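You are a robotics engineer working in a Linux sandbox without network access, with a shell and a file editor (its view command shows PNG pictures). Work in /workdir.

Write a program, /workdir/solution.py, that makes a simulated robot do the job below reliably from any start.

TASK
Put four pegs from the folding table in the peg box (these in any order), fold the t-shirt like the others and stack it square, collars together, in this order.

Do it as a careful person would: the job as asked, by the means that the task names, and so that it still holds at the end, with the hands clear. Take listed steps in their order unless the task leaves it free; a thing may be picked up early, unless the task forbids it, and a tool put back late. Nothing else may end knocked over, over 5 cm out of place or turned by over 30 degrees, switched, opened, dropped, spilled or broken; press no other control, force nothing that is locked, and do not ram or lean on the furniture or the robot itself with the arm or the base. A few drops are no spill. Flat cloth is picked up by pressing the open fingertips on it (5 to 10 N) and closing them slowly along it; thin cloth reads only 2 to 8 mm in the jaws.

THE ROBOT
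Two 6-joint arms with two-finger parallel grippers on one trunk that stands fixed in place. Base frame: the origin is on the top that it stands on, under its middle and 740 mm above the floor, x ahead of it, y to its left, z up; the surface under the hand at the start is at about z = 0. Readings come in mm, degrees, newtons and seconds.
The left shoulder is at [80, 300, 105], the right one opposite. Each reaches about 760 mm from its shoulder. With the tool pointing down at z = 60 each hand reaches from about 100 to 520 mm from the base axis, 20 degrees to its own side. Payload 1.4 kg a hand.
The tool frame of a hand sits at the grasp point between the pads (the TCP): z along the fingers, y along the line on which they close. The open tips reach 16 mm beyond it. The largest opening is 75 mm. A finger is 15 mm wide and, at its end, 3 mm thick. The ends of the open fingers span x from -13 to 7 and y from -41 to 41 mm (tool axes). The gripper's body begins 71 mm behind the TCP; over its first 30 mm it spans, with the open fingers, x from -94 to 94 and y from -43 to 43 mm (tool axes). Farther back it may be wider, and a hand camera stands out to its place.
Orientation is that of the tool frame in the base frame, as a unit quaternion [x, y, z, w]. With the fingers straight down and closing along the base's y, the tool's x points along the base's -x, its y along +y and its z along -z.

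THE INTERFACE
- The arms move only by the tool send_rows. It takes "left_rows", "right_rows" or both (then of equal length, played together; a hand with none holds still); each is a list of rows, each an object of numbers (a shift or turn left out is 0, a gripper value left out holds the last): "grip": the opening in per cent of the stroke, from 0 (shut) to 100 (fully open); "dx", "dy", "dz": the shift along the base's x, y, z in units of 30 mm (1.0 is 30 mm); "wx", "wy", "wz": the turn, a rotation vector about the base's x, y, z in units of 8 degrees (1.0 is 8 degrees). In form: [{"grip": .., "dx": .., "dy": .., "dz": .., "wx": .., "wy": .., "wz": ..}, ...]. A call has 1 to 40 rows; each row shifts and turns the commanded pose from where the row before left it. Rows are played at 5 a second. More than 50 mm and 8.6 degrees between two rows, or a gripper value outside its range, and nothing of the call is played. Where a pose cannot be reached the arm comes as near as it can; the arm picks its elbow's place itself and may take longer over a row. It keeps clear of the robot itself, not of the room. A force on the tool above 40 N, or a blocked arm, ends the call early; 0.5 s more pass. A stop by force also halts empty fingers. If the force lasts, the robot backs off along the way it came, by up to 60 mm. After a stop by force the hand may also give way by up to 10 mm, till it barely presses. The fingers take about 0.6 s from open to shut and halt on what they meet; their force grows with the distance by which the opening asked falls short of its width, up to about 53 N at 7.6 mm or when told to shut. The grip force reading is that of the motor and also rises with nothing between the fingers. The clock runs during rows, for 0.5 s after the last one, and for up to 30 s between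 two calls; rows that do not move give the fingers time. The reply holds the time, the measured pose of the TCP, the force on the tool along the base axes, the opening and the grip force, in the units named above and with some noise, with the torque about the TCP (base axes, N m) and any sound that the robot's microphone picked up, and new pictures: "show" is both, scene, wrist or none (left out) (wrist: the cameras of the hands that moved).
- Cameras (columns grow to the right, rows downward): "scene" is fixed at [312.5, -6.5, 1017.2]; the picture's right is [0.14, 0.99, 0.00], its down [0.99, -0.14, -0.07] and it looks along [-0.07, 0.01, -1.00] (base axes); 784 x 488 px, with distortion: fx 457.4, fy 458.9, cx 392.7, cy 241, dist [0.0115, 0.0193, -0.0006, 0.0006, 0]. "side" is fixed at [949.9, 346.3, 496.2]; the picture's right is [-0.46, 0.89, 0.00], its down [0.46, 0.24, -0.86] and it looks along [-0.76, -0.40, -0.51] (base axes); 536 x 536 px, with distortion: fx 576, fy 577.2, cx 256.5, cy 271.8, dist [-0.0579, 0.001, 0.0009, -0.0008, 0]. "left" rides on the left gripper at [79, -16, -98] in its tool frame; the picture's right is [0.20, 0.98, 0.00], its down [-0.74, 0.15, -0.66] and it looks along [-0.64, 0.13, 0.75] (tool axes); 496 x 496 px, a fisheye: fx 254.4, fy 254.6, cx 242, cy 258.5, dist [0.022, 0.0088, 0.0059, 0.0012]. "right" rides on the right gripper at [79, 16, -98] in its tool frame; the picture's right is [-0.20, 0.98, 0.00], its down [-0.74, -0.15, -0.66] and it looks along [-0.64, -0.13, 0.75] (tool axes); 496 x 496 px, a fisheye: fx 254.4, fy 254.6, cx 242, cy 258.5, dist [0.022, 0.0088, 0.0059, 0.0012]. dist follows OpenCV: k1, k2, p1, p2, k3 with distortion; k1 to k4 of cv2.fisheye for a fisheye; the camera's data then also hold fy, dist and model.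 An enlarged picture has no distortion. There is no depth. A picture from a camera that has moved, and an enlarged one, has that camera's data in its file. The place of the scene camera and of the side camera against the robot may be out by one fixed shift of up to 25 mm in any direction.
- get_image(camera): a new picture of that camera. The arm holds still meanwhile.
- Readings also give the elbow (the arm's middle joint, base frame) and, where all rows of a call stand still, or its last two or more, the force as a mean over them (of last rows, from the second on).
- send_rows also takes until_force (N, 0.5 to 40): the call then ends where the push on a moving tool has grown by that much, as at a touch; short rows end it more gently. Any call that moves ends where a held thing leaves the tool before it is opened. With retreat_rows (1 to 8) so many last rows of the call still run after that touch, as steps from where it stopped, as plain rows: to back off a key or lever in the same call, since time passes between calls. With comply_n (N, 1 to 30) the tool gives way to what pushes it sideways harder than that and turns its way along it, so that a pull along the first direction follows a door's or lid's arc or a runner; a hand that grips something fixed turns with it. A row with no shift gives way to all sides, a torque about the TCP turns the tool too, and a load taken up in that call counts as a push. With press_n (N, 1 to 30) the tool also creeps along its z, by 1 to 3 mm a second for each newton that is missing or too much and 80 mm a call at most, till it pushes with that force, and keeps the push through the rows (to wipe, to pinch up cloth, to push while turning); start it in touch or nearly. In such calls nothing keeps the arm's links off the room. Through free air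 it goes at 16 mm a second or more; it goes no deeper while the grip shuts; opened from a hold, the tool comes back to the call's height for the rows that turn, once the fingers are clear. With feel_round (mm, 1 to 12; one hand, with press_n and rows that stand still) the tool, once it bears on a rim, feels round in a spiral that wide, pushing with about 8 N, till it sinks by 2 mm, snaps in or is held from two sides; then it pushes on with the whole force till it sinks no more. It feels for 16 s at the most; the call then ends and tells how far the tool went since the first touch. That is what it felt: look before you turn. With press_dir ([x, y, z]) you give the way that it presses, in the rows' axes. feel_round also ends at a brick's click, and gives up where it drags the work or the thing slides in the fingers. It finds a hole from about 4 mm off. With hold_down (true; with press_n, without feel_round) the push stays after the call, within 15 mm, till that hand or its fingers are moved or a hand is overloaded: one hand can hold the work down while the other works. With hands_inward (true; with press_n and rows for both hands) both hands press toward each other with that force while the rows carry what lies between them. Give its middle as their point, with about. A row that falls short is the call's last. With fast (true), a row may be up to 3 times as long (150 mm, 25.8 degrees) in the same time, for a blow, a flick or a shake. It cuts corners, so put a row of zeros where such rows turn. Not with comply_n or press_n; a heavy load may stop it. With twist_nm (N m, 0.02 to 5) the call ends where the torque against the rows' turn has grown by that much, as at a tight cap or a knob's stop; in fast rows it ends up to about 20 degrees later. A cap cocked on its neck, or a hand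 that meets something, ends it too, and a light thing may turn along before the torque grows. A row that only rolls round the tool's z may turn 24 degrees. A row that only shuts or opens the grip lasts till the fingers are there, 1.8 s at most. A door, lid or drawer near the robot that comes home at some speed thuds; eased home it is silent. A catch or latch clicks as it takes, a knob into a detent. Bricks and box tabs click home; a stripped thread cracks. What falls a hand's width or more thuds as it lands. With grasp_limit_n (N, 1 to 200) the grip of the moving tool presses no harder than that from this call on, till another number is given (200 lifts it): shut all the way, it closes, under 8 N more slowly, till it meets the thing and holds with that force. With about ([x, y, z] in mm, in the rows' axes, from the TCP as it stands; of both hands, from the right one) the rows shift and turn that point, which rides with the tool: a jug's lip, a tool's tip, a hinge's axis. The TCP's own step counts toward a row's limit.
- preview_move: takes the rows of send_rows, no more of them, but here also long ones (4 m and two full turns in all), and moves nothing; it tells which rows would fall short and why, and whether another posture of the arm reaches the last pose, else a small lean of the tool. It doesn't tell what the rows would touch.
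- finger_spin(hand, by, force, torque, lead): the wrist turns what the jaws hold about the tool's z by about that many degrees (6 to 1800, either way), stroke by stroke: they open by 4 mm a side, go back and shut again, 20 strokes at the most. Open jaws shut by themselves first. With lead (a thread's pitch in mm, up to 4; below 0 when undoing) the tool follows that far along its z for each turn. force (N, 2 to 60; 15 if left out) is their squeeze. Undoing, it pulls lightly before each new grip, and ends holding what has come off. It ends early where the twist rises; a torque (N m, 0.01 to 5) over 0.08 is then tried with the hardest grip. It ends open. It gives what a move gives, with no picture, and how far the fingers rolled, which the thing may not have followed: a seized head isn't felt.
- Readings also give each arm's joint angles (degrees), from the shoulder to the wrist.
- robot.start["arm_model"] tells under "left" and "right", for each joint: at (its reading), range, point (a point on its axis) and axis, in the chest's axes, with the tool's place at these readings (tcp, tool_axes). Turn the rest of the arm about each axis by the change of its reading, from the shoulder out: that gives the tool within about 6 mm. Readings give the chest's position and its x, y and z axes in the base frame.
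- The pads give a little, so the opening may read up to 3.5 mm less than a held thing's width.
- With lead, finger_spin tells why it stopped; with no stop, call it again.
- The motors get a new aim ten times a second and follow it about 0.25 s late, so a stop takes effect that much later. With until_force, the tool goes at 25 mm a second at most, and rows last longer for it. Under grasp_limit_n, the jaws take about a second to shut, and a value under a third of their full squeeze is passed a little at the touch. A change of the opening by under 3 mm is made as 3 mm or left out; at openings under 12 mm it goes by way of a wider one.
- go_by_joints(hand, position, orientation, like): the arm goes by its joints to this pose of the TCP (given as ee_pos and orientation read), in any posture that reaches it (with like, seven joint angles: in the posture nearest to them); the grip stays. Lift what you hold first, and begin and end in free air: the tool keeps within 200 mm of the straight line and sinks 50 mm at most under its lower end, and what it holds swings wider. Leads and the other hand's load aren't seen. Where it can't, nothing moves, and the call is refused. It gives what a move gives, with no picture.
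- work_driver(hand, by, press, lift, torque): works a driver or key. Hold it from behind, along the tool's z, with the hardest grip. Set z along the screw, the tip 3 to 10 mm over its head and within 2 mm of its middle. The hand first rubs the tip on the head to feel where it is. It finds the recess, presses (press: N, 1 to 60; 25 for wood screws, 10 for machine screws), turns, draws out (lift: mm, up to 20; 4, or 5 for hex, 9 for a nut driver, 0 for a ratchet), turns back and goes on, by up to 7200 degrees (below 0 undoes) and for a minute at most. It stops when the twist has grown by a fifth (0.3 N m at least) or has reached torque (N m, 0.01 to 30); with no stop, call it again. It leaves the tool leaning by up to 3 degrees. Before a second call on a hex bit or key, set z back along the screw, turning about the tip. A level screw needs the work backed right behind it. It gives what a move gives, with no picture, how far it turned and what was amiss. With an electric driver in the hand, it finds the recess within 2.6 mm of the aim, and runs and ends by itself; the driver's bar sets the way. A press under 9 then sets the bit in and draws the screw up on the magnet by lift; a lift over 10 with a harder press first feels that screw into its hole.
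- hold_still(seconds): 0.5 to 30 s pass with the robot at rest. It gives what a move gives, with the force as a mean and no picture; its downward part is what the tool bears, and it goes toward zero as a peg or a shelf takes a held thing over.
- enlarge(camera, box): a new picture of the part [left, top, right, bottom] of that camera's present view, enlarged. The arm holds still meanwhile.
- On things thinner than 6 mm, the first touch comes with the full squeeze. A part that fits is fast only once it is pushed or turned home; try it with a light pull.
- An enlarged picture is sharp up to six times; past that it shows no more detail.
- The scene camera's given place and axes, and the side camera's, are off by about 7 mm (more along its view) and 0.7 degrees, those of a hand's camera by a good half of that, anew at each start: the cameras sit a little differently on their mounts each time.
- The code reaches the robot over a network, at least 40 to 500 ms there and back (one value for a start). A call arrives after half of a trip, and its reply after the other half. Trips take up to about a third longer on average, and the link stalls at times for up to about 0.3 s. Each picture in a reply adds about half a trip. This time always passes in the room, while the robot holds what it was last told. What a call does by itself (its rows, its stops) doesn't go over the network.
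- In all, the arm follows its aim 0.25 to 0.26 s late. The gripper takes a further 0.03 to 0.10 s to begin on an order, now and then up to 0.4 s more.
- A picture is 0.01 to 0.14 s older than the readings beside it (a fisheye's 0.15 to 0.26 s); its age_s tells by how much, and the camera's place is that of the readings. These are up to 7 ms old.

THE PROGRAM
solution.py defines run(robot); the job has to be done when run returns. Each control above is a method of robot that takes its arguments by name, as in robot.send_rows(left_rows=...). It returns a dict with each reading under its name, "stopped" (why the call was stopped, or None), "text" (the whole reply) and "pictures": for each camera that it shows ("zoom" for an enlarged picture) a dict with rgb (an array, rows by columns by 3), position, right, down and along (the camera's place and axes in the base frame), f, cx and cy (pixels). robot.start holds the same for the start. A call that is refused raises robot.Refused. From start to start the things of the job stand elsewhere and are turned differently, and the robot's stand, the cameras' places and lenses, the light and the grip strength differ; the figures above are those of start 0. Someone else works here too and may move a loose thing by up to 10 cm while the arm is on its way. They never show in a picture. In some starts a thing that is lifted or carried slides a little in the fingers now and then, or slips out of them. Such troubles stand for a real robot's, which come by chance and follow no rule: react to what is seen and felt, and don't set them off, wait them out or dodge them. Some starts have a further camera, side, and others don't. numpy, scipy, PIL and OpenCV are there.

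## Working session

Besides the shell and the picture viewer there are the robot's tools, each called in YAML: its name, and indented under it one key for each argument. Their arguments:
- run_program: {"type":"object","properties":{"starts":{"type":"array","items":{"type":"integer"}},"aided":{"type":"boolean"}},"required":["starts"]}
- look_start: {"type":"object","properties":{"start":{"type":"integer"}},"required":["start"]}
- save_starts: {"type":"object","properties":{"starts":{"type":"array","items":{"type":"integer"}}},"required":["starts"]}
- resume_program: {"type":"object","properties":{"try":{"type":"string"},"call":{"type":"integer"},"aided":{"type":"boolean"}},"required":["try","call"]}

Start 0 reads:
time: 0.0
left_ee_pos: [397.9, 296.4, 111.3]
left_orientation: [-0.001, 1.0, -0.003, -0.008]
left_ft_force: [0.0, -0.6, -0.1]
left_torque: [0.01, 0.0, 0.01]
left_width: 75.0
left_grip_force: 0.0
left_joint angles: [0.3, 25.5, 0.0, 76.6, 78.8, 89.6, 0.4]
left_elbow: [193.9, 298.9, 342.8]
right_ee_pos: [398.5, -296.4, 117.7]
right_orientation: [0.0, 1.0, 0.003, -0.016]
right_ft_force: [-0.3, -0.2, -0.3]
right_torque: [0.02, 0.02, -0.04]
right_width: 75.0
right_grip_force: 0.1
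right_joint angles: [0.4, 26.6, 0.0, 73.7, 81.5, 89.6, 0.4]
right_elbow: [198.0, -299.0, 340.9]
chest position: [-0.1, 0.2, 105.0]
chest axes: [[1.0, 0.0, 0.0], [0.0, 1.0, 0.0], [0.0, 0.0, 1.0]]
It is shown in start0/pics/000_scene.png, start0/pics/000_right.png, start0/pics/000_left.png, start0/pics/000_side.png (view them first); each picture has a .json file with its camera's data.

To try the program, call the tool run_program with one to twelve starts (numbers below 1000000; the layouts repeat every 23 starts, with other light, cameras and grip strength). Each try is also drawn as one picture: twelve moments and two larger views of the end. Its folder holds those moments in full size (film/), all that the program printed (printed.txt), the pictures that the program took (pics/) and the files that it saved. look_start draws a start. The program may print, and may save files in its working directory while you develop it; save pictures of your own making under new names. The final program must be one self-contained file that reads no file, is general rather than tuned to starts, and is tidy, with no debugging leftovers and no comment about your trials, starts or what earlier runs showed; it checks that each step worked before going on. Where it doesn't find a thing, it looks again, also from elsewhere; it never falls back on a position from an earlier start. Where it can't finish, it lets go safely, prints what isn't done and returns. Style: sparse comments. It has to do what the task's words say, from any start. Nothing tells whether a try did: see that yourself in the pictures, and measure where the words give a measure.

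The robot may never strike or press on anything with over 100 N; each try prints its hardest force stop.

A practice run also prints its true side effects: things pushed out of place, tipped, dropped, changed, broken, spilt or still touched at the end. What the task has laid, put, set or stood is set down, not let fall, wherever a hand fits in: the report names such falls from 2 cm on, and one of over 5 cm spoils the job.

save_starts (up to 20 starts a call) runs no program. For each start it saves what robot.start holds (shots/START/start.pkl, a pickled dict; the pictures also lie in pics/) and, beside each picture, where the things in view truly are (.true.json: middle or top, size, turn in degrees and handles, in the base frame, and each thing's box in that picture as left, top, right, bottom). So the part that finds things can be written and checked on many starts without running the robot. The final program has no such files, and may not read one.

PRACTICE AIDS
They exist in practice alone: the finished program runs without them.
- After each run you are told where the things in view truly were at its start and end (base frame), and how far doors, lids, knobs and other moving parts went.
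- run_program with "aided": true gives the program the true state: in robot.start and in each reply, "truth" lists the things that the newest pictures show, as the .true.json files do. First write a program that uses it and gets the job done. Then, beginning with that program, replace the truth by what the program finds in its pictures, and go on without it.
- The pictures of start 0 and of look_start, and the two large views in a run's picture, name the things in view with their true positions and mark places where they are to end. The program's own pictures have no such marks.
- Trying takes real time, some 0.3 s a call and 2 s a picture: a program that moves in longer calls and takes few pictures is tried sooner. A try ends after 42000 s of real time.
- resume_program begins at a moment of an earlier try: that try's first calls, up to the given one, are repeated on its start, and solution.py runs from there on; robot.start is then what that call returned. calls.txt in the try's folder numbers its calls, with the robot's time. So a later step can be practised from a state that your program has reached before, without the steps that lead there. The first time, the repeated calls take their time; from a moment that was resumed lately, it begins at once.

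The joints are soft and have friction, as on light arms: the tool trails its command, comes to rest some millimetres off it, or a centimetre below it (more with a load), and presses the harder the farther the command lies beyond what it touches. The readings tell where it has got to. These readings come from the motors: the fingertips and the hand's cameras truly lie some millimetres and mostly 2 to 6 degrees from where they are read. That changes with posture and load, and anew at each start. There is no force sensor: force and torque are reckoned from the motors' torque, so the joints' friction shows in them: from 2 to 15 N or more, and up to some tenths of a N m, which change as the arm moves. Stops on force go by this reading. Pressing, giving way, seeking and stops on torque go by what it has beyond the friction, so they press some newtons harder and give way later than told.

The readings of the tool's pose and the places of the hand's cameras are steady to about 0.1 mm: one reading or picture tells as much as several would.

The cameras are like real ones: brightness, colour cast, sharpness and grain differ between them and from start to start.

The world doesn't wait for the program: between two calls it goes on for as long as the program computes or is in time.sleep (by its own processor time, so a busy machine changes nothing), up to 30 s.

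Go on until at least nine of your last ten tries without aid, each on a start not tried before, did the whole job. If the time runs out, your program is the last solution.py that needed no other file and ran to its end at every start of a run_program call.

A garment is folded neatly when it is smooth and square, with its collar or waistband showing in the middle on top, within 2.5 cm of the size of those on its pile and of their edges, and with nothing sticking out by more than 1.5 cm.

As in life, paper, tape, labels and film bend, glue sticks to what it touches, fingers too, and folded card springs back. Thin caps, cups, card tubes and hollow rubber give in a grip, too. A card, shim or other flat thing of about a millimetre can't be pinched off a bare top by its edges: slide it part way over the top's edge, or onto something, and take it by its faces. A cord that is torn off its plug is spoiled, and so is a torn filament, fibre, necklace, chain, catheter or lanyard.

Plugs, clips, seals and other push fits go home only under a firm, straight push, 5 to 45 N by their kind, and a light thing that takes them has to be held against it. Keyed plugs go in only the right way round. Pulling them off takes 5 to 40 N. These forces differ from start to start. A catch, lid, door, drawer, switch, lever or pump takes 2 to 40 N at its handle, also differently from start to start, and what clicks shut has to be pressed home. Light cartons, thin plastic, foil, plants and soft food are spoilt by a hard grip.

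```bash
cd /workdir; ls -laR . | head -60; nproc; free -g; python3 -c "import cv2, scipy, numpy; print(cv2.__version__, scipy.__version__, numpy.__version__)"; pip list 2>/dev/null
```

```text
.:
total 16
drwxr-xr-x  4 agent agent 4096 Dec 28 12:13 .
drwxr-xr-x 22 root  root  4096 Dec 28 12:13 ..
drwxr-xr-x  2 agent agent 4096 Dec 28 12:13 pics
drwxr-xr-x  3 agent agent 4096 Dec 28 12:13 start0

./pics:
total 8
drwxr-xr-x 2 agent agent 4096 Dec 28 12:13 .
drwxr-xr-x 4 agent agent 4096 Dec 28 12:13 ..

./start0:
total 12
drwxr-xr-x 3 agent agent 4096 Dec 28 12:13 .
drwxr-xr-x 4 agent agent 4096 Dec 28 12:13 ..
drwxr-xr-x 2 agent agent 4096 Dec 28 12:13 pics

./start0/pics:
total 1652
drwxr-xr-x 2 agent agent   4096 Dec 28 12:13 .
drwxr-xr-x 3 agent agent   4096 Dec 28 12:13 ..
-rw-r--r-- 1 agent agent    270 Jan  1  1970 000_left.json
-rw-r--r-- 1 agent agent 325222 Jan  1  1970 000_left.png
-rw-r--r-- 1 agent agent    271 Jan  1  1970 000_right.json
-rw-r--r-- 1 agent agent 338414 Jan  1  1970 000_right.png
-rw-r--r-- 1 agent agent    272 Jan  1  1970 000_scene.json
-rw-r--r-- 1 agent agent 563094 Jan  1  1970 000_scene.png
-rw-r--r-- 1 agent agent    271 Jan  1  1970 000_side.json
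-rw-r--r-- 1 agent agent 433512 Jan  1  1970 000_side.png
2
               total        used        free      shared  buff/cache   available
Mem:               3           0           3           0           0           3
Swap:              0           0           0
4.12.0 1.16.1 2.3.5
```

View /workdir/start0/pics/000_scene.png

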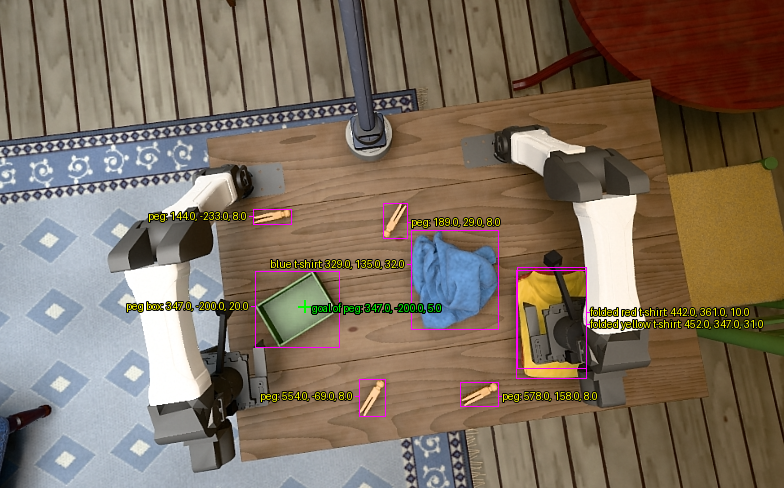

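View /workdir/start0/pics/000_side.png

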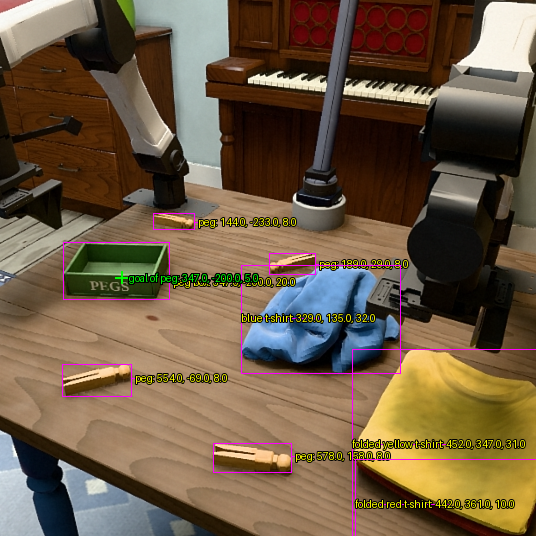

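View /workdir/start0/pics/000_left.png

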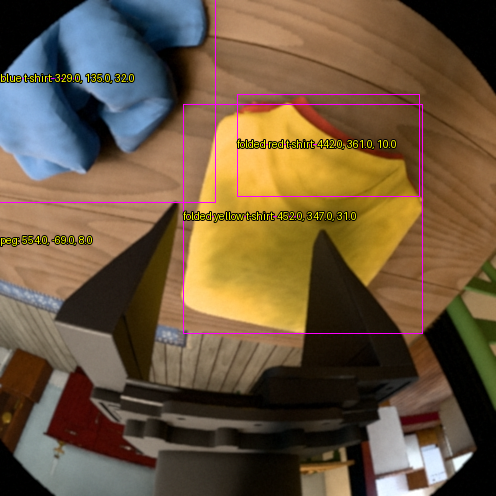

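View /workdir/start0/pics/000_right.png

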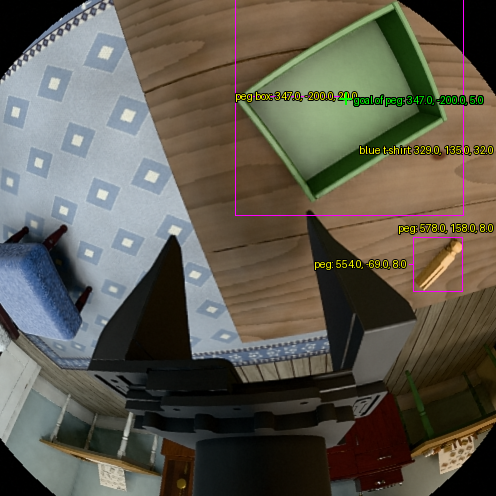

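save_starts:
  starts: [0,1,2,3,4,5,6,7,8,9,10,11,12,13,14,15,16,17,18,19]

```text
shots/0: start.pkl, pics/000_scene.true.json, pics/000_right.true.json, pics/000_left.true.json, pics/000_side.true.json
shots/1: start.pkl, pics/000_scene.true.json, pics/000_right.true.json, pics/000_left.true.json, pics/000_side.true.json
shots/2: start.pkl, pics/000_scene.true.json, pics/000_right.true.json, pics/000_left.true.json, pics/000_side.true.json
shots/3: start.pkl, pics/000_scene.true.json, pics/000_right.true.json, pics/000_left.true.json, pics/000_side.true.json
shots/4: start.pkl, pics/000_scene.true.json, pics/000_right.true.json, pics/000_left.true.json, pics/000_side.true.json
shots/5: start.pkl, pics/000_scene.true.json, pics/000_right.true.json, pics/000_left.true.json, pics/000_side.true.json
shots/6: start.pkl, pics/000_scene.true.json, pics/000_right.true.json, pics/000_left.true.json, pics/000_side.true.json
shots/7: start.pkl, pics/000_scene.true.json, pics/000_right.true.json, pics/000_left.true.json, pics/000_side.true.json
shots/8: start.pkl, pics/000_scene.true.json, pics/000_right.true.json, pics/000_left.true.json, pics/000_side.true.json
shots/9: start.pkl, pics/000_scene.true.json, pics/000_right.true.json, pics/000_left.true.json, pics/000_side.true.json
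shots/10: start.pkl, pics/000_scene.true.json, pics/000_right.true.json, pics/000_left.true.json, pics/000_side.true.json
shots/11: start.pkl, pics/000_scene.true.json, pics/000_right.true.json, pics/000_left.true.json, pics/000_side.true.json
shots/12: start.pkl, pics/000_scene.true.json, pics/000_right.true.json, pics/000_left.true.json, pics/000_side.true.json
shots/13: start.pkl, pics/000_scene.true.json, pics/000_right.true.json, pics/000_left.true.json, pics/000_side.true.json
shots/14: start.pkl, pics/000_scene.true.json, pics/000_right.true.json, pics/000_left.true.json, pics/000_side.true.json
shots/15: start.pkl, pics/000_scene.true.json, pics/000_right.true.json, pics/000_left.true.json, pics/000_side.true.json
shots/16: start.pkl, pics/000_scene.true.json, pics/000_right.true.json, pics/000_left.true.json, pics/000_side.true.json
shots/17: start.pkl, pics/000_scene.true.json, pics/000_right.true.json, pics/000_left.true.json, pics/000_side.true.json
shots/18: start.pkl, pics/000_scene.true.json, pics/000_right.true.json, pics/000_left.true.json, pics/000_side.true.json
shots/19: start.pkl, pics/000_scene.true.json, pics/000_right.true.json, pics/000_left.true.json, pics/000_side.true.json
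```

```bash
cd /workdir; cat start0/pics/*.json; python3 -m pip list 2>/dev/null; python3 --version; which gcc g++ cc clang; df -h /workdir
```

```text
{"position": [321.8, 281.3, 210.2], "right": [-0.2046, 0.9788, -0.0028], "down": [0.7482, 0.1582, 0.6444], "along": [0.6312, 0.1298, -0.7646], "f": 254.4, "cx": 242.0, "cy": 258.5, "fy": 254.6, "dist": [0.022, 0.0088, 0.0059, 0.0012], "model": "fisheye", "age_s": 0.231}{"position": [322.5, -281.3, 218.6], "right": [0.2021, 0.9794, 0.0003], "down": [0.7583, -0.1567, 0.6328], "along": [0.6198, -0.1276, -0.7743], "f": 254.4, "cx": 242.0, "cy": 258.5, "fy": 254.6, "dist": [0.022, 0.0088, 0.0059, 0.0012], "model": "fisheye", "age_s": 0.222}{"position": [312.5, -6.5, 1017.2], "right": [0.1422, 0.9898, 0.0], "down": [0.9872, -0.1419, -0.0728], "along": [-0.0721, 0.0104, -0.9973], "f": 457.4, "cx": 392.7, "cy": 241.0, "fy": 458.9, "dist": [0.0115, 0.0193, -0.0006, 0.0006, 0], "model": "radial", "age_s": 0.016}{"position": [949.9, 346.3, 496.2], "right": [-0.461, 0.8874, 0.0], "down": [0.4559, 0.2369, -0.8579], "along": [-0.7613, -0.3955, -0.5138], "f": 576.0, "cx": 256.5, "cy": 271.8, "fy": 577.2, "dist": [-0.0579, 0.001, 0.0009, -0.0008, 0], "model": "radial", "age_s": 0.03}Python 3.13.15
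Filesystem      Size  Used Avail Use% Mounted on
/dev/vda        252G  1.5G   80G   2% /which: no gcc in (/usr/local/sbin:/usr/local/bin:/usr/sbin:/usr/bin:/sbin:/bin)
which: no g++ in (/usr/local/sbin:/usr/local/bin:/usr/sbin:/usr/bin:/sbin:/bin)
which: no cc in (/usr/local/sbin:/usr/local/bin:/usr/sbin:/usr/bin:/sbin:/bin)
which: no clang in (/usr/local/sbin:/usr/local/bin:/usr/sbin:/usr/bin:/sbin:/bin)
```

save_starts:
  starts: [20,21,22,23,24,25,26,27,28,29,30,31,32,33,34,35,36,37,38,39]

```text
shots/20: start.pkl, pics/000_scene.true.json, pics/000_right.true.json, pics/000_left.true.json, pics/000_side.true.json
shots/21: start.pkl, pics/000_scene.true.json, pics/000_right.true.json, pics/000_left.true.json, pics/000_side.true.json
shots/22: start.pkl, pics/000_scene.true.json, pics/000_right.true.json, pics/000_left.true.json, pics/000_side.true.json
shots/23: start.pkl, pics/000_scene.true.json, pics/000_right.true.json, pics/000_left.true.json, pics/000_side.true.json
shots/24: start.pkl, pics/000_scene.true.json, pics/000_right.true.json, pics/000_left.true.json, pics/000_side.true.json
shots/25: start.pkl, pics/000_scene.true.json, pics/000_right.true.json, pics/000_left.true.json, pics/000_side.true.json
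shots/26: start.pkl, pics/000_scene.true.json, pics/000_right.true.json, pics/000_left.true.json, pics/000_side.true.json
shots/27: start.pkl, pics/000_scene.true.json, pics/000_right.true.json, pics/000_left.true.json, pics/000_side.true.json
shots/28: start.pkl, pics/000_scene.true.json, pics/000_right.true.json, pics/000_left.true.json, pics/000_side.true.json
shots/29: start.pkl, pics/000_scene.true.json, pics/000_right.true.json, pics/000_left.true.json, pics/000_side.true.json
shots/30: start.pkl, pics/000_scene.true.json, pics/000_right.true.json, pics/000_left.true.json, pics/000_side.true.json
shots/31: start.pkl, pics/000_scene.true.json, pics/000_right.true.json, pics/000_left.true.json, pics/000_side.true.json
shots/32: start.pkl, pics/000_scene.true.json, pics/000_right.true.json, pics/000_left.true.json, pics/000_side.true.json
shots/33: start.pkl, pics/000_scene.true.json, pics/000_right.true.json, pics/000_left.true.json, pics/000_side.true.json
shots/34: start.pkl, pics/000_scene.true.json, pics/000_right.true.json, pics/000_left.true.json, pics/000_side.true.json
shots/35: start.pkl, pics/000_scene.true.json, pics/000_right.true.json, pics/000_left.true.json, pics/000_side.true.json
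shots/36: start.pkl, pics/000_scene.true.json, pics/000_right.true.json, pics/000_left.true.json, pics/000_side.true.json
shots/37: start.pkl, pics/000_scene.true.json, pics/000_right.true.json, pics/000_left.true.json, pics/000_side.true.json
shots/38: start.pkl, pics/000_scene.true.json, pics/000_right.true.json, pics/000_left.true.json, pics/000_side.true.json
shots/39: start.pkl, pics/000_scene.true.json, pics/000_right.true.json, pics/000_left.true.json, pics/000_side.true.json
```

```bash
cd /workdir; ls shots/0 shots/0/pics; cat shots/0/pics/000_scene.true.json; python3 -c "
import pickle
d=pickle.load(open('shots/0/start.pkl','rb'))
for k,v in d.items():
    if k=='pictures':
        for c,p in v.items(): print(c,{a:(b if a!='rgb' else b.shape) for a,b in p.items()})
    else: print(k,repr(v))
"; python3 -c "
import pkgutil
print([m.name for m in pkgutil.iter_modules() if 'site-packages' in str(m.module_finder)])"
```

```text
shots/0:
pics
start.pkl

shots/0/pics:
000_left.json
000_left.png
000_left.true.json
000_right.json
000_right.png
000_right.true.json
000_scene.json
000_scene.png
000_scene.true.json
000_side.json
000_side.png
000_side.true.json
{"time_s": 0.0, "things": [{"name": "peg", "centre": [189.0, 29.0, 8.0], "size": [80.0, 16.0, 16.0], "yaw": 142.0, "tilt": 0, "foot_top_z": [0.0, 16.0], "box": [383, 203, 407, 238]}, {"name": "peg box inside", "top": [347.0, -200.0, 5.0], "size": [124.0, 84.0], "yaw": 114.0}, {"name": "peg", "centre": [554.0, -69.0, 8.0], "size": [80.0, 16.0, 16.0], "yaw": -40.0, "tilt": 0, "foot_top_z": [0.0, 16.0], "box": [359, 379, 385, 416]}, {"name": "peg", "centre": [578.0, 158.0, 8.0], "size": [80.0, 16.0, 16.0], "yaw": -72.0, "tilt": 0, "foot_top_z": [0.0, 16.0], "box": [460, 382, 498, 406]}, {"name": "peg", "centre": [144.0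, -233.0, 8.0], "size": [80.0, 16.0, 16.0], "yaw": -85.0, "tilt": 0, "foot_top_z": [0.0, 16.0], "box": [253, 209, 291, 224]}, {"name": "blue t-shirt", "centre": [329.0, 135.0, 32.0], "corners": [[425.0, 62.0, 3.0], [401.0, 193.0, 3.0], [273.0, 228.0, 11.0], [235.0, 71.0, 7.0]], "top_z": 103.0, "own_corners": [[345.0, 146.0, 21.0], [324.0, 149.0, 1.0], [315.0, 74.0, 1.0], [295.0, 238.0, 7.0]], "lies_open": 0.19, "neck": [266.0, 134.0, 1.0], "box": [411, 230, 498, 329]}, {"name": "folded yellow t-shirt", "centre": [452.0, 347.0, 31.0], "size": [189.0, 229.0, 21.0], "yaw": 84.0, "tilt": 0, "foot_top_z": [21.0, 42.0], "box": [516, 270, 586, 378]}, {"name": "folded red t-shirt", "centre": [442.0, 361.0, 10.0], "size": [189.0, 229.0, 21.0], "yaw": 81.0, "tilt": 0, "foot_top_z": [-2.0, 22.0], "box": [517, 267, 586, 368]}, {"name": "peg box", "centre": [347.0, -200.0, 20.0], "size": [140.0, 100.0, 40.0], "yaw": 114.0, "tilt": 0, "foot_top_z": [0.0, 40.0], "box": [255, 271, 339, 347]}]}stopped None
text 'time: 0.0\nleft_ee_pos: [397.9, 296.4, 111.3]\nleft_orientation: [-0.001, 1.0, -0.003, -0.008]\nleft_ft_force: [0.0, -0.6, -0.1]\nleft_torque: [0.01, 0.0, 0.01]\nleft_width: 75.0\nleft_grip_force: 0.0\nleft_joint angles: [0.3, 25.5, 0.0, 76.6, 78.8, 89.6, 0.4]\nleft_elbow: [193.9, 298.9, 342.8]\nright_ee_pos: [398.5, -296.4, 117.7]\nright_orientation: [0.0, 1.0, 0.003, -0.016]\nright_ft_force: [-0.3, -0.2, -0.3]\nright_torque: [0.02, 0.02, -0.04]\nright_width: 75.0\nright_grip_force: 0.1\nright_joint angles: [0.4, 26.6, 0.0, 73.7, 81.5, 89.6, 0.4]\nright_elbow: [198.0, -299.0, 340.9]\nchest position: [-0.1, 0.2, 105.0]\nchest axes: [[1.0, 0.0, 0.0], [0.0, 1.0, 0.0], [0.0, 0.0, 1.0]]'
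time 0.0
left_ee_pos [397.9, 296.4, 111.3]
left_orientation [-0.001, 1.0, -0.003, -0.008]
left_ft_force [0.0, -0.6, -0.1]
left_torque [0.01, 0.0, 0.01]
left_width 75.0
left_grip_force 0.0
left_joint angles [0.3, 25.5, 0.0, 76.6, 78.8, 89.6, 0.4]
left_elbow [193.9, 298.9, 342.8]
right_ee_pos [398.5, -296.4, 117.7]
right_orientation [0.0, 1.0, 0.003, -0.016]
right_ft_force [-0.3, -0.2, -0.3]
right_torque [0.02, 0.02, -0.04]
right_width 75.0
right_grip_force 0.1
right_joint angles [0.4, 26.6, 0.0, 73.7, 81.5, 89.6, 0.4]
right_elbow [198.0, -299.0, 340.9]
chest position [-0.1, 0.2, 105.0]
chest axes [[1.0, 0.0, 0.0], [0.0, 1.0, 0.0], [0.0, 0.0, 1.0]]
scene {'position': array([ 312.5,   -6.5, 1017.2]), 'right': array([0.1422, 0.9898, 0.    ]), 'down': array([ 0.9872, -0.1419, -0.0728]), 'along': array([-0.0721,  0.0104, -0.9973]), 'f': 457.4, 'cx': 392.7, 'cy': 241.0, 'fy': 458.9, 'dist': array([ 0.0115,  0.0193, -0.0006,  0.0006,  0.    ]), 'model': 'radial', 'age_s': 0.016, 'rgb': (488, 784, 3)}
right {'position': array([ 322.5, -281.3,  218.6]), 'right': array([2.021e-01, 9.794e-01, 3.000e-04]), 'down': array([ 0.7583, -0.1567,  0.6328]), 'along': array([ 0.6198, -0.1276, -0.7743]), 'f': 254.4, 'cx': 242.0, 'cy': 258.5, 'fy': 254.6, 'dist': array([0.022 , 0.0088, 0.0059, 0.0012]), 'model': 'fisheye', 'age_s': 0.222, 'rgb': (496, 496, 3)}
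left {'position': array([321.8, 281.3, 210.2]), 'right': array([-0.2046,  0.9788, -0.0028]), 'down': array([0.7482, 0.1582, 0.6444]), 'along': array([ 0.6312,  0.1298, -0.7646]), 'f': 254.4, 'cx': 242.0, 'cy': 258.5, 'fy': 254.6, 'dist': array([0.022 , 0.0088, 0.0059, 0.0012]), 'model': 'fisheye', 'age_s': 0.231, 'rgb': (496, 496, 3)}
side {'position': array([949.9, 346.3, 496.2]), 'right': array([-0.461 ,  0.8874,  0.    ]), 'down': array([ 0.4559,  0.2369, -0.8579]), 'along': array([-0.7613, -0.3955, -0.5138]), 'f': 576.0, 'cx': 256.5, 'cy': 271.8, 'fy': 577.2, 'dist': array([-0.0579,  0.001 ,  0.0009, -0.0008,  0.    ]), 'model': 'radial', 'age_s': 0.03, 'rgb': (536, 536, 3)}
arm_model {'left': {'at': [0.35, 25.48, 0.0, 76.62, 78.79, 89.63, 0.43], 'range': [[-148.0, 173.0], [-88.0, 118.0], [0.0, 0.0], [2.0, 175.0], [-88.0, 88.0], [2.0, 178.0], [-118.0, 118.0]], 'point': [[60.0, 300.0, -40.9], [80.0, 299.9, 0.0], [80.0, 299.9, 0.0], [193.6, 299.2, 238.4], [445.7, 297.6, 245.7], [484.1, 297.4, 171.0], [444.0, 297.4, 136.4]], 'axis': [[0.0, 0.0, -1.0], [0.0061, 1.0, 0.0], [0.0, 0.0, 0.0], [0.0061, 1.0, 0.0], [0.0061, 1.0, 0.0], [0.9999, -0.0061, -0.0156], [0.0157, 0.0064, 0.9999]], 'slides': [False, False, False, False, False, False, False], 'tcp': [398.0, 296.5, 6.1], 'tool_axes': [[-0.9999, -0.0014, 0.0157], [-0.0015, 1.0, -0.0064], [-0.0157, -0.0064, -0.9999]]}, 'right': {'at': [0.39, 26.58, 0.0, 73.69, 81.49, 89.62, 0.36], 'range': [[-148.0, 173.0], [-88.0, 118.0], [0.0, 0.0], [2.0, 175.0], [-88.0, 88.0], [2.0, 178.0], [-118.0, 118.0]], 'point': [[60.0, -300.0, -40.9], [80.0, -299.8, 0.0], [80.0, -299.8, 0.0], [198.1, -299.0, 236.1], [449.9, -297.3, 251.5], [487.1, -297.1, 176.3], [446.5, -297.2, 142.2]], 'axis': [[0.0, 0.0, 1.0], [-0.0068, 1.0, 0.0], [0.0, 0.0, 0.0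], [-0.0068, 1.0, 0.0], [-0.0068, 1.0, 0.0], [-0.9995, -0.0068, 0.0308], [-0.0308, 0.0064, -0.9995]], 'slides': [False, False, False, False, False, False, False], 'tcp': [398.5, -296.3, 12.7], 'tool_axes': [[-0.9995, -0.0005, 0.0308], [-0.0003, 1.0, 0.0064], [-0.0308, 0.0064, -0.9995]]}}
['OpenGL', 'PIL', 'absl', 'etils', 'fsspec', 'glfw', 'importlib_resources', 'mujoco', 'numpy', 'scipy', 'typing_extensions', 'zipp']
```

```bash
cd /workdir; mkdir -p tmp; cat > tmp/mont.py <<'E'
import pickle,cv2,numpy as np,sys
def load(s): return pickle.load(open(f'shots/{s}/start.pkl','rb'))
for k in range(0,24,6):
    ims=[]
    for s in range(k,k+6):
        d=load(s); im=d['pictures']['scene']['rgb'][:,:,::-1].copy() if 'pictures' in d else d['scene']['rgb'][:,:,::-1].copy()
        im=cv2.resize(im,(784,488))
        cv2.putText(im,str(s),(10,30),0,1,(0,0,255),2); ims.append(im)
    cv2.imwrite(f'tmp/m{k}.png',np.vstack([np.hstack(ims[i:i+2]) for i in (0,2,4)]))
for s in range(40):
    d=load(s); print(s,{c:(p['rgb'].shape[:2],round(p['f'])) for c,p in d['pictures'].items()},d['pictures']['scene']['position'], d['pictures'].get('side',{}).get('position'))
E
python3 tmp/mont.py; python3 -c "import mujoco; print(mujoco.__version__)"
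```

```text
0 {'scene': ((488, 784), 457), 'right': ((496, 496), 254), 'left': ((496, 496), 254), 'side': ((536, 536), 576)} [ 312.5   -6.5 1017.2] [949.9 346.3 496.2]
1 {'scene': ((488, 784), 409), 'right': ((496, 496), 254), 'left': ((496, 496), 254), 'side': ((536, 536), 467)} [ 305.8   88.7 1016.8] [1059.7  180.   355.6]
2 {'scene': ((488, 784), 391), 'right': ((496, 496), 254), 'left': ((496, 496), 254), 'side': ((536, 536), 536)} [ 92.1 -19.3 961.3] [1010.4 -239.2  359.5]
3 {'scene': ((488, 784), 579), 'right': ((496, 496), 254), 'left': ((496, 496), 254), 'side': ((536, 536), 524)} [434.4 219.9 980.8] [1024.3 -276.5  420. ]
4 {'scene': ((488, 784), 646), 'right': ((496, 496), 254), 'left': ((496, 496), 254), 'side': ((536, 536), 552)} [260.2 218.2 935.2] [ 979.8 -294.2  395.4]
5 {'scene': ((488, 784), 565), 'right': ((496, 496), 254), 'left': ((496, 496), 254), 'side': ((536, 536), 528)} [280.7 -96.1 961.7] [1017.2   63.7  478.9]
6 {'scene': ((488, 784), 604), 'right': ((496, 496), 254), 'left': ((496, 496), 254), 'side': ((536, 536), 445)} [ 669.4 -183.8 1021.5] [1167.3 -361.5  510.3]
7 {'scene': ((488, 784), 528), 'right': ((496, 496), 254), 'left': ((496, 496), 254), 'side': ((536, 536), 509)} [313.1  -7.9 985.9] [1004.2  -89.6  424.6]
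8 {'scene': ((488, 784), 653), 'right': ((496, 496), 254), 'left': ((496, 496), 254), 'side': ((536, 536), 483)} [536.9  25.4 998.8] [1048.   105.   506.1]
9 {'scene': ((488, 784), 590), 'right': ((496, 496), 254), 'left': ((496, 496), 254), 'side': ((536, 536), 700)} [ 352.  -121.9  940.1] [1379.  -244.5  426.1]
10 {'scene': ((488, 784), 653), 'right': ((496, 496), 254), 'left': ((496, 496), 254), 'side': ((536, 536), 488)} [ 417.7  188.2 1030.7] [1045.1  197.6  473.2]
11 {'scene': ((488, 784), 557), 'right': ((496, 496), 254), 'left': ((496, 496), 254), 'side': ((536, 536), 540)} [ 213.4  184.4 1030.3] [1030.9 -140.2  476.1]
12 {'scene': ((488, 784), 504), 'right': ((496, 496), 254), 'left': ((496, 496), 254), 'side': ((536, 536), 679)} [ 231.3 -156.7  912.3] [ 886.1 -362.1  461.3]
13 {'scene': ((488, 784), 653), 'right': ((496, 496), 254), 'left': ((496, 496), 254), 'side': ((536, 536), 470)} [ 559.8 -279.8 1333.4] [998.2 314.8 382.1]
14 {'scene': ((488, 784), 493), 'right': ((496, 496), 254), 'left': ((496, 496), 254), 'side': ((536, 536), 700)} [514.7 123.1 940.3] [1368.5 -406.4  555.9]
15 {'scene': ((488, 784), 639), 'right': ((496, 496), 254), 'left': ((496, 496), 254), 'side': ((536, 536), 700)} [160.7 193.  947.8] [1421.6  -19.7  534.5]
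16 {'scene': ((488, 784), 631), 'right': ((496, 496), 254), 'left': ((496, 496), 254), 'side': ((536, 536), 540)} [290.1 -94.5 975.8] [1035.4 -235.7  316.5]
17 {'scene': ((488, 784), 520), 'right': ((496, 496), 254), 'left': ((496, 496), 254), 'side': ((536, 536), 557)} [ 532.1 -166.3  959.9] [968.4 391.1 340.3]
18 {'scene': ((488, 784), 475), 'right': ((496, 496), 254), 'left': ((496, 496), 254), 'side': ((536, 536), 492)} [312.2  21.9 968.1] [978.  -57.1 443. ]
19 {'scene': ((488, 784), 458), 'right': ((496, 496), 254), 'left': ((496, 496), 254), 'side': ((536, 536), 451)} [100.9   6.6 957.9] [941.1 106.  341.5]
20 {'scene': ((488, 784), 574), 'right': ((496, 496), 254), 'left': ((496, 496), 254), 'side': ((536, 536), 556)} [ 52.2 105.4 932.6] [965.5 -22.5 408. ]
21 {'scene': ((488, 784), 597), 'right': ((496, 496), 254), 'left': ((496, 496), 254), 'side': ((536, 536), 614)} [ 249.   153.6 1087. ] [1065.8 -219.   540.1]
22 {'scene': ((488, 784), 653), 'right': ((496, 496), 254), 'left': ((496, 496), 254), 'side': ((536, 536), 472)} [  2.  243.6 997.3] [1023.4   71.5  314.4]
23 {'scene': ((488, 784), 538), 'right': ((496, 496), 254), 'left': ((496, 496), 254), 'side': ((536, 536), 700)} [-23.7  94.3 970.5] [1357.   269.2  532.8]
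24 {'scene': ((488, 784), 448), 'right': ((496, 496), 254), 'left': ((496, 496), 254), 'side': ((536, 536), 585)} [ 331.   -36.9 1020.8] [1022.2 -358.6  292.5]
25 {'scene': ((488, 784), 653), 'right': ((496, 496), 254), 'left': ((496, 496), 254), 'side': ((536, 536), 700)} [ 160.4 -277.6  923.6] [1305.7 -265.1  596.4]
26 {'scene': ((488, 784), 378), 'right': ((496, 496), 254), 'left': ((496, 496), 254), 'side': ((536, 536), 439)} [ 370.   -46.  1037.3] [1049.6  141.3  366.3]
27 {'scene': ((488, 784), 653), 'right': ((496, 496), 254), 'left': ((496, 496), 254), 'side': ((536, 536), 517)} [156.1 236.9 921. ] [998.6 160.  448.2]
28 {'scene': ((488, 784), 534), 'right': ((496, 496), 254), 'left': ((496, 496), 254), 'side': ((536, 536), 553)} [345.   79.3 961.3] [1012.4 -301.2  293.9]
29 {'scene': ((488, 784), 564), 'right': ((496, 496), 254), 'left': ((496, 496), 254), 'side': ((536, 536), 596)} [ 383.3 -112.6 1079.4] [1055.5 -714.8  335.7]
30 {'scene': ((488, 784), 524), 'right': ((496, 496), 254), 'left': ((496, 496), 254), 'side': ((536, 536), 548)} [268.2 -58.5 986.2] [959.6 277.4 416.1]
31 {'scene': ((488, 784), 653), 'right': ((496, 496), 254), 'left': ((496, 496), 254), 'side': ((536, 536), 482)} [ 459.5  108.2 1014.3] [1067.5   81.6  463.6]
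32 {'scene': ((488, 784), 608), 'right': ((496, 496), 254), 'left': ((496, 496), 254), 'side': ((536, 536), 526)} [361.  -66.  946.3] [1060.6  157.1  288.2]
33 {'scene': ((488, 784), 653), 'right': ((496, 496), 254), 'left': ((496, 496), 254), 'side': ((536, 536), 464)} [ 445.7  213.3 1017.4] [1106.1  103.   303.1]
34 {'scene': ((488, 784), 557), 'right': ((496, 496), 254), 'left': ((496, 496), 254), 'side': ((536, 536), 562)} [ 185.6  115.  1041.7] [1038.6 -264.1  345.7]
35 {'scene': ((488, 784), 653), 'right': ((496, 496), 254), 'left': ((496, 496), 254), 'side': ((536, 536), 700)} [ 267.4 -256.7  885.4] [1329.3  280.5  419.1]
36 {'scene': ((488, 784), 653), 'right': ((496, 496), 254), 'left': ((496, 496), 254), 'side': ((536, 536), 498)} [ 584.6 -292.6 1325. ] [950.4 388.4 384.8]
37 {'scene': ((488, 784), 559), 'right': ((496, 496), 254), 'left': ((496, 496), 254), 'side': ((536, 536), 484)} [431.  -23.5 961.9] [1122.4  159.4  356.7]
38 {'scene': ((488, 784), 480), 'right': ((496, 496), 254), 'left': ((496, 496), 254), 'side': ((536, 536), 501)} [216. 187. 958.] [1078.9  184.2  379.2]
39 {'scene': ((488, 784), 561), 'right': ((496, 496), 254), 'left': ((496, 496), 254), 'side': ((536, 536), 700)} [123.3 183.8 945.6] [1328.8  182.3  617.6]
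3.10.0
```

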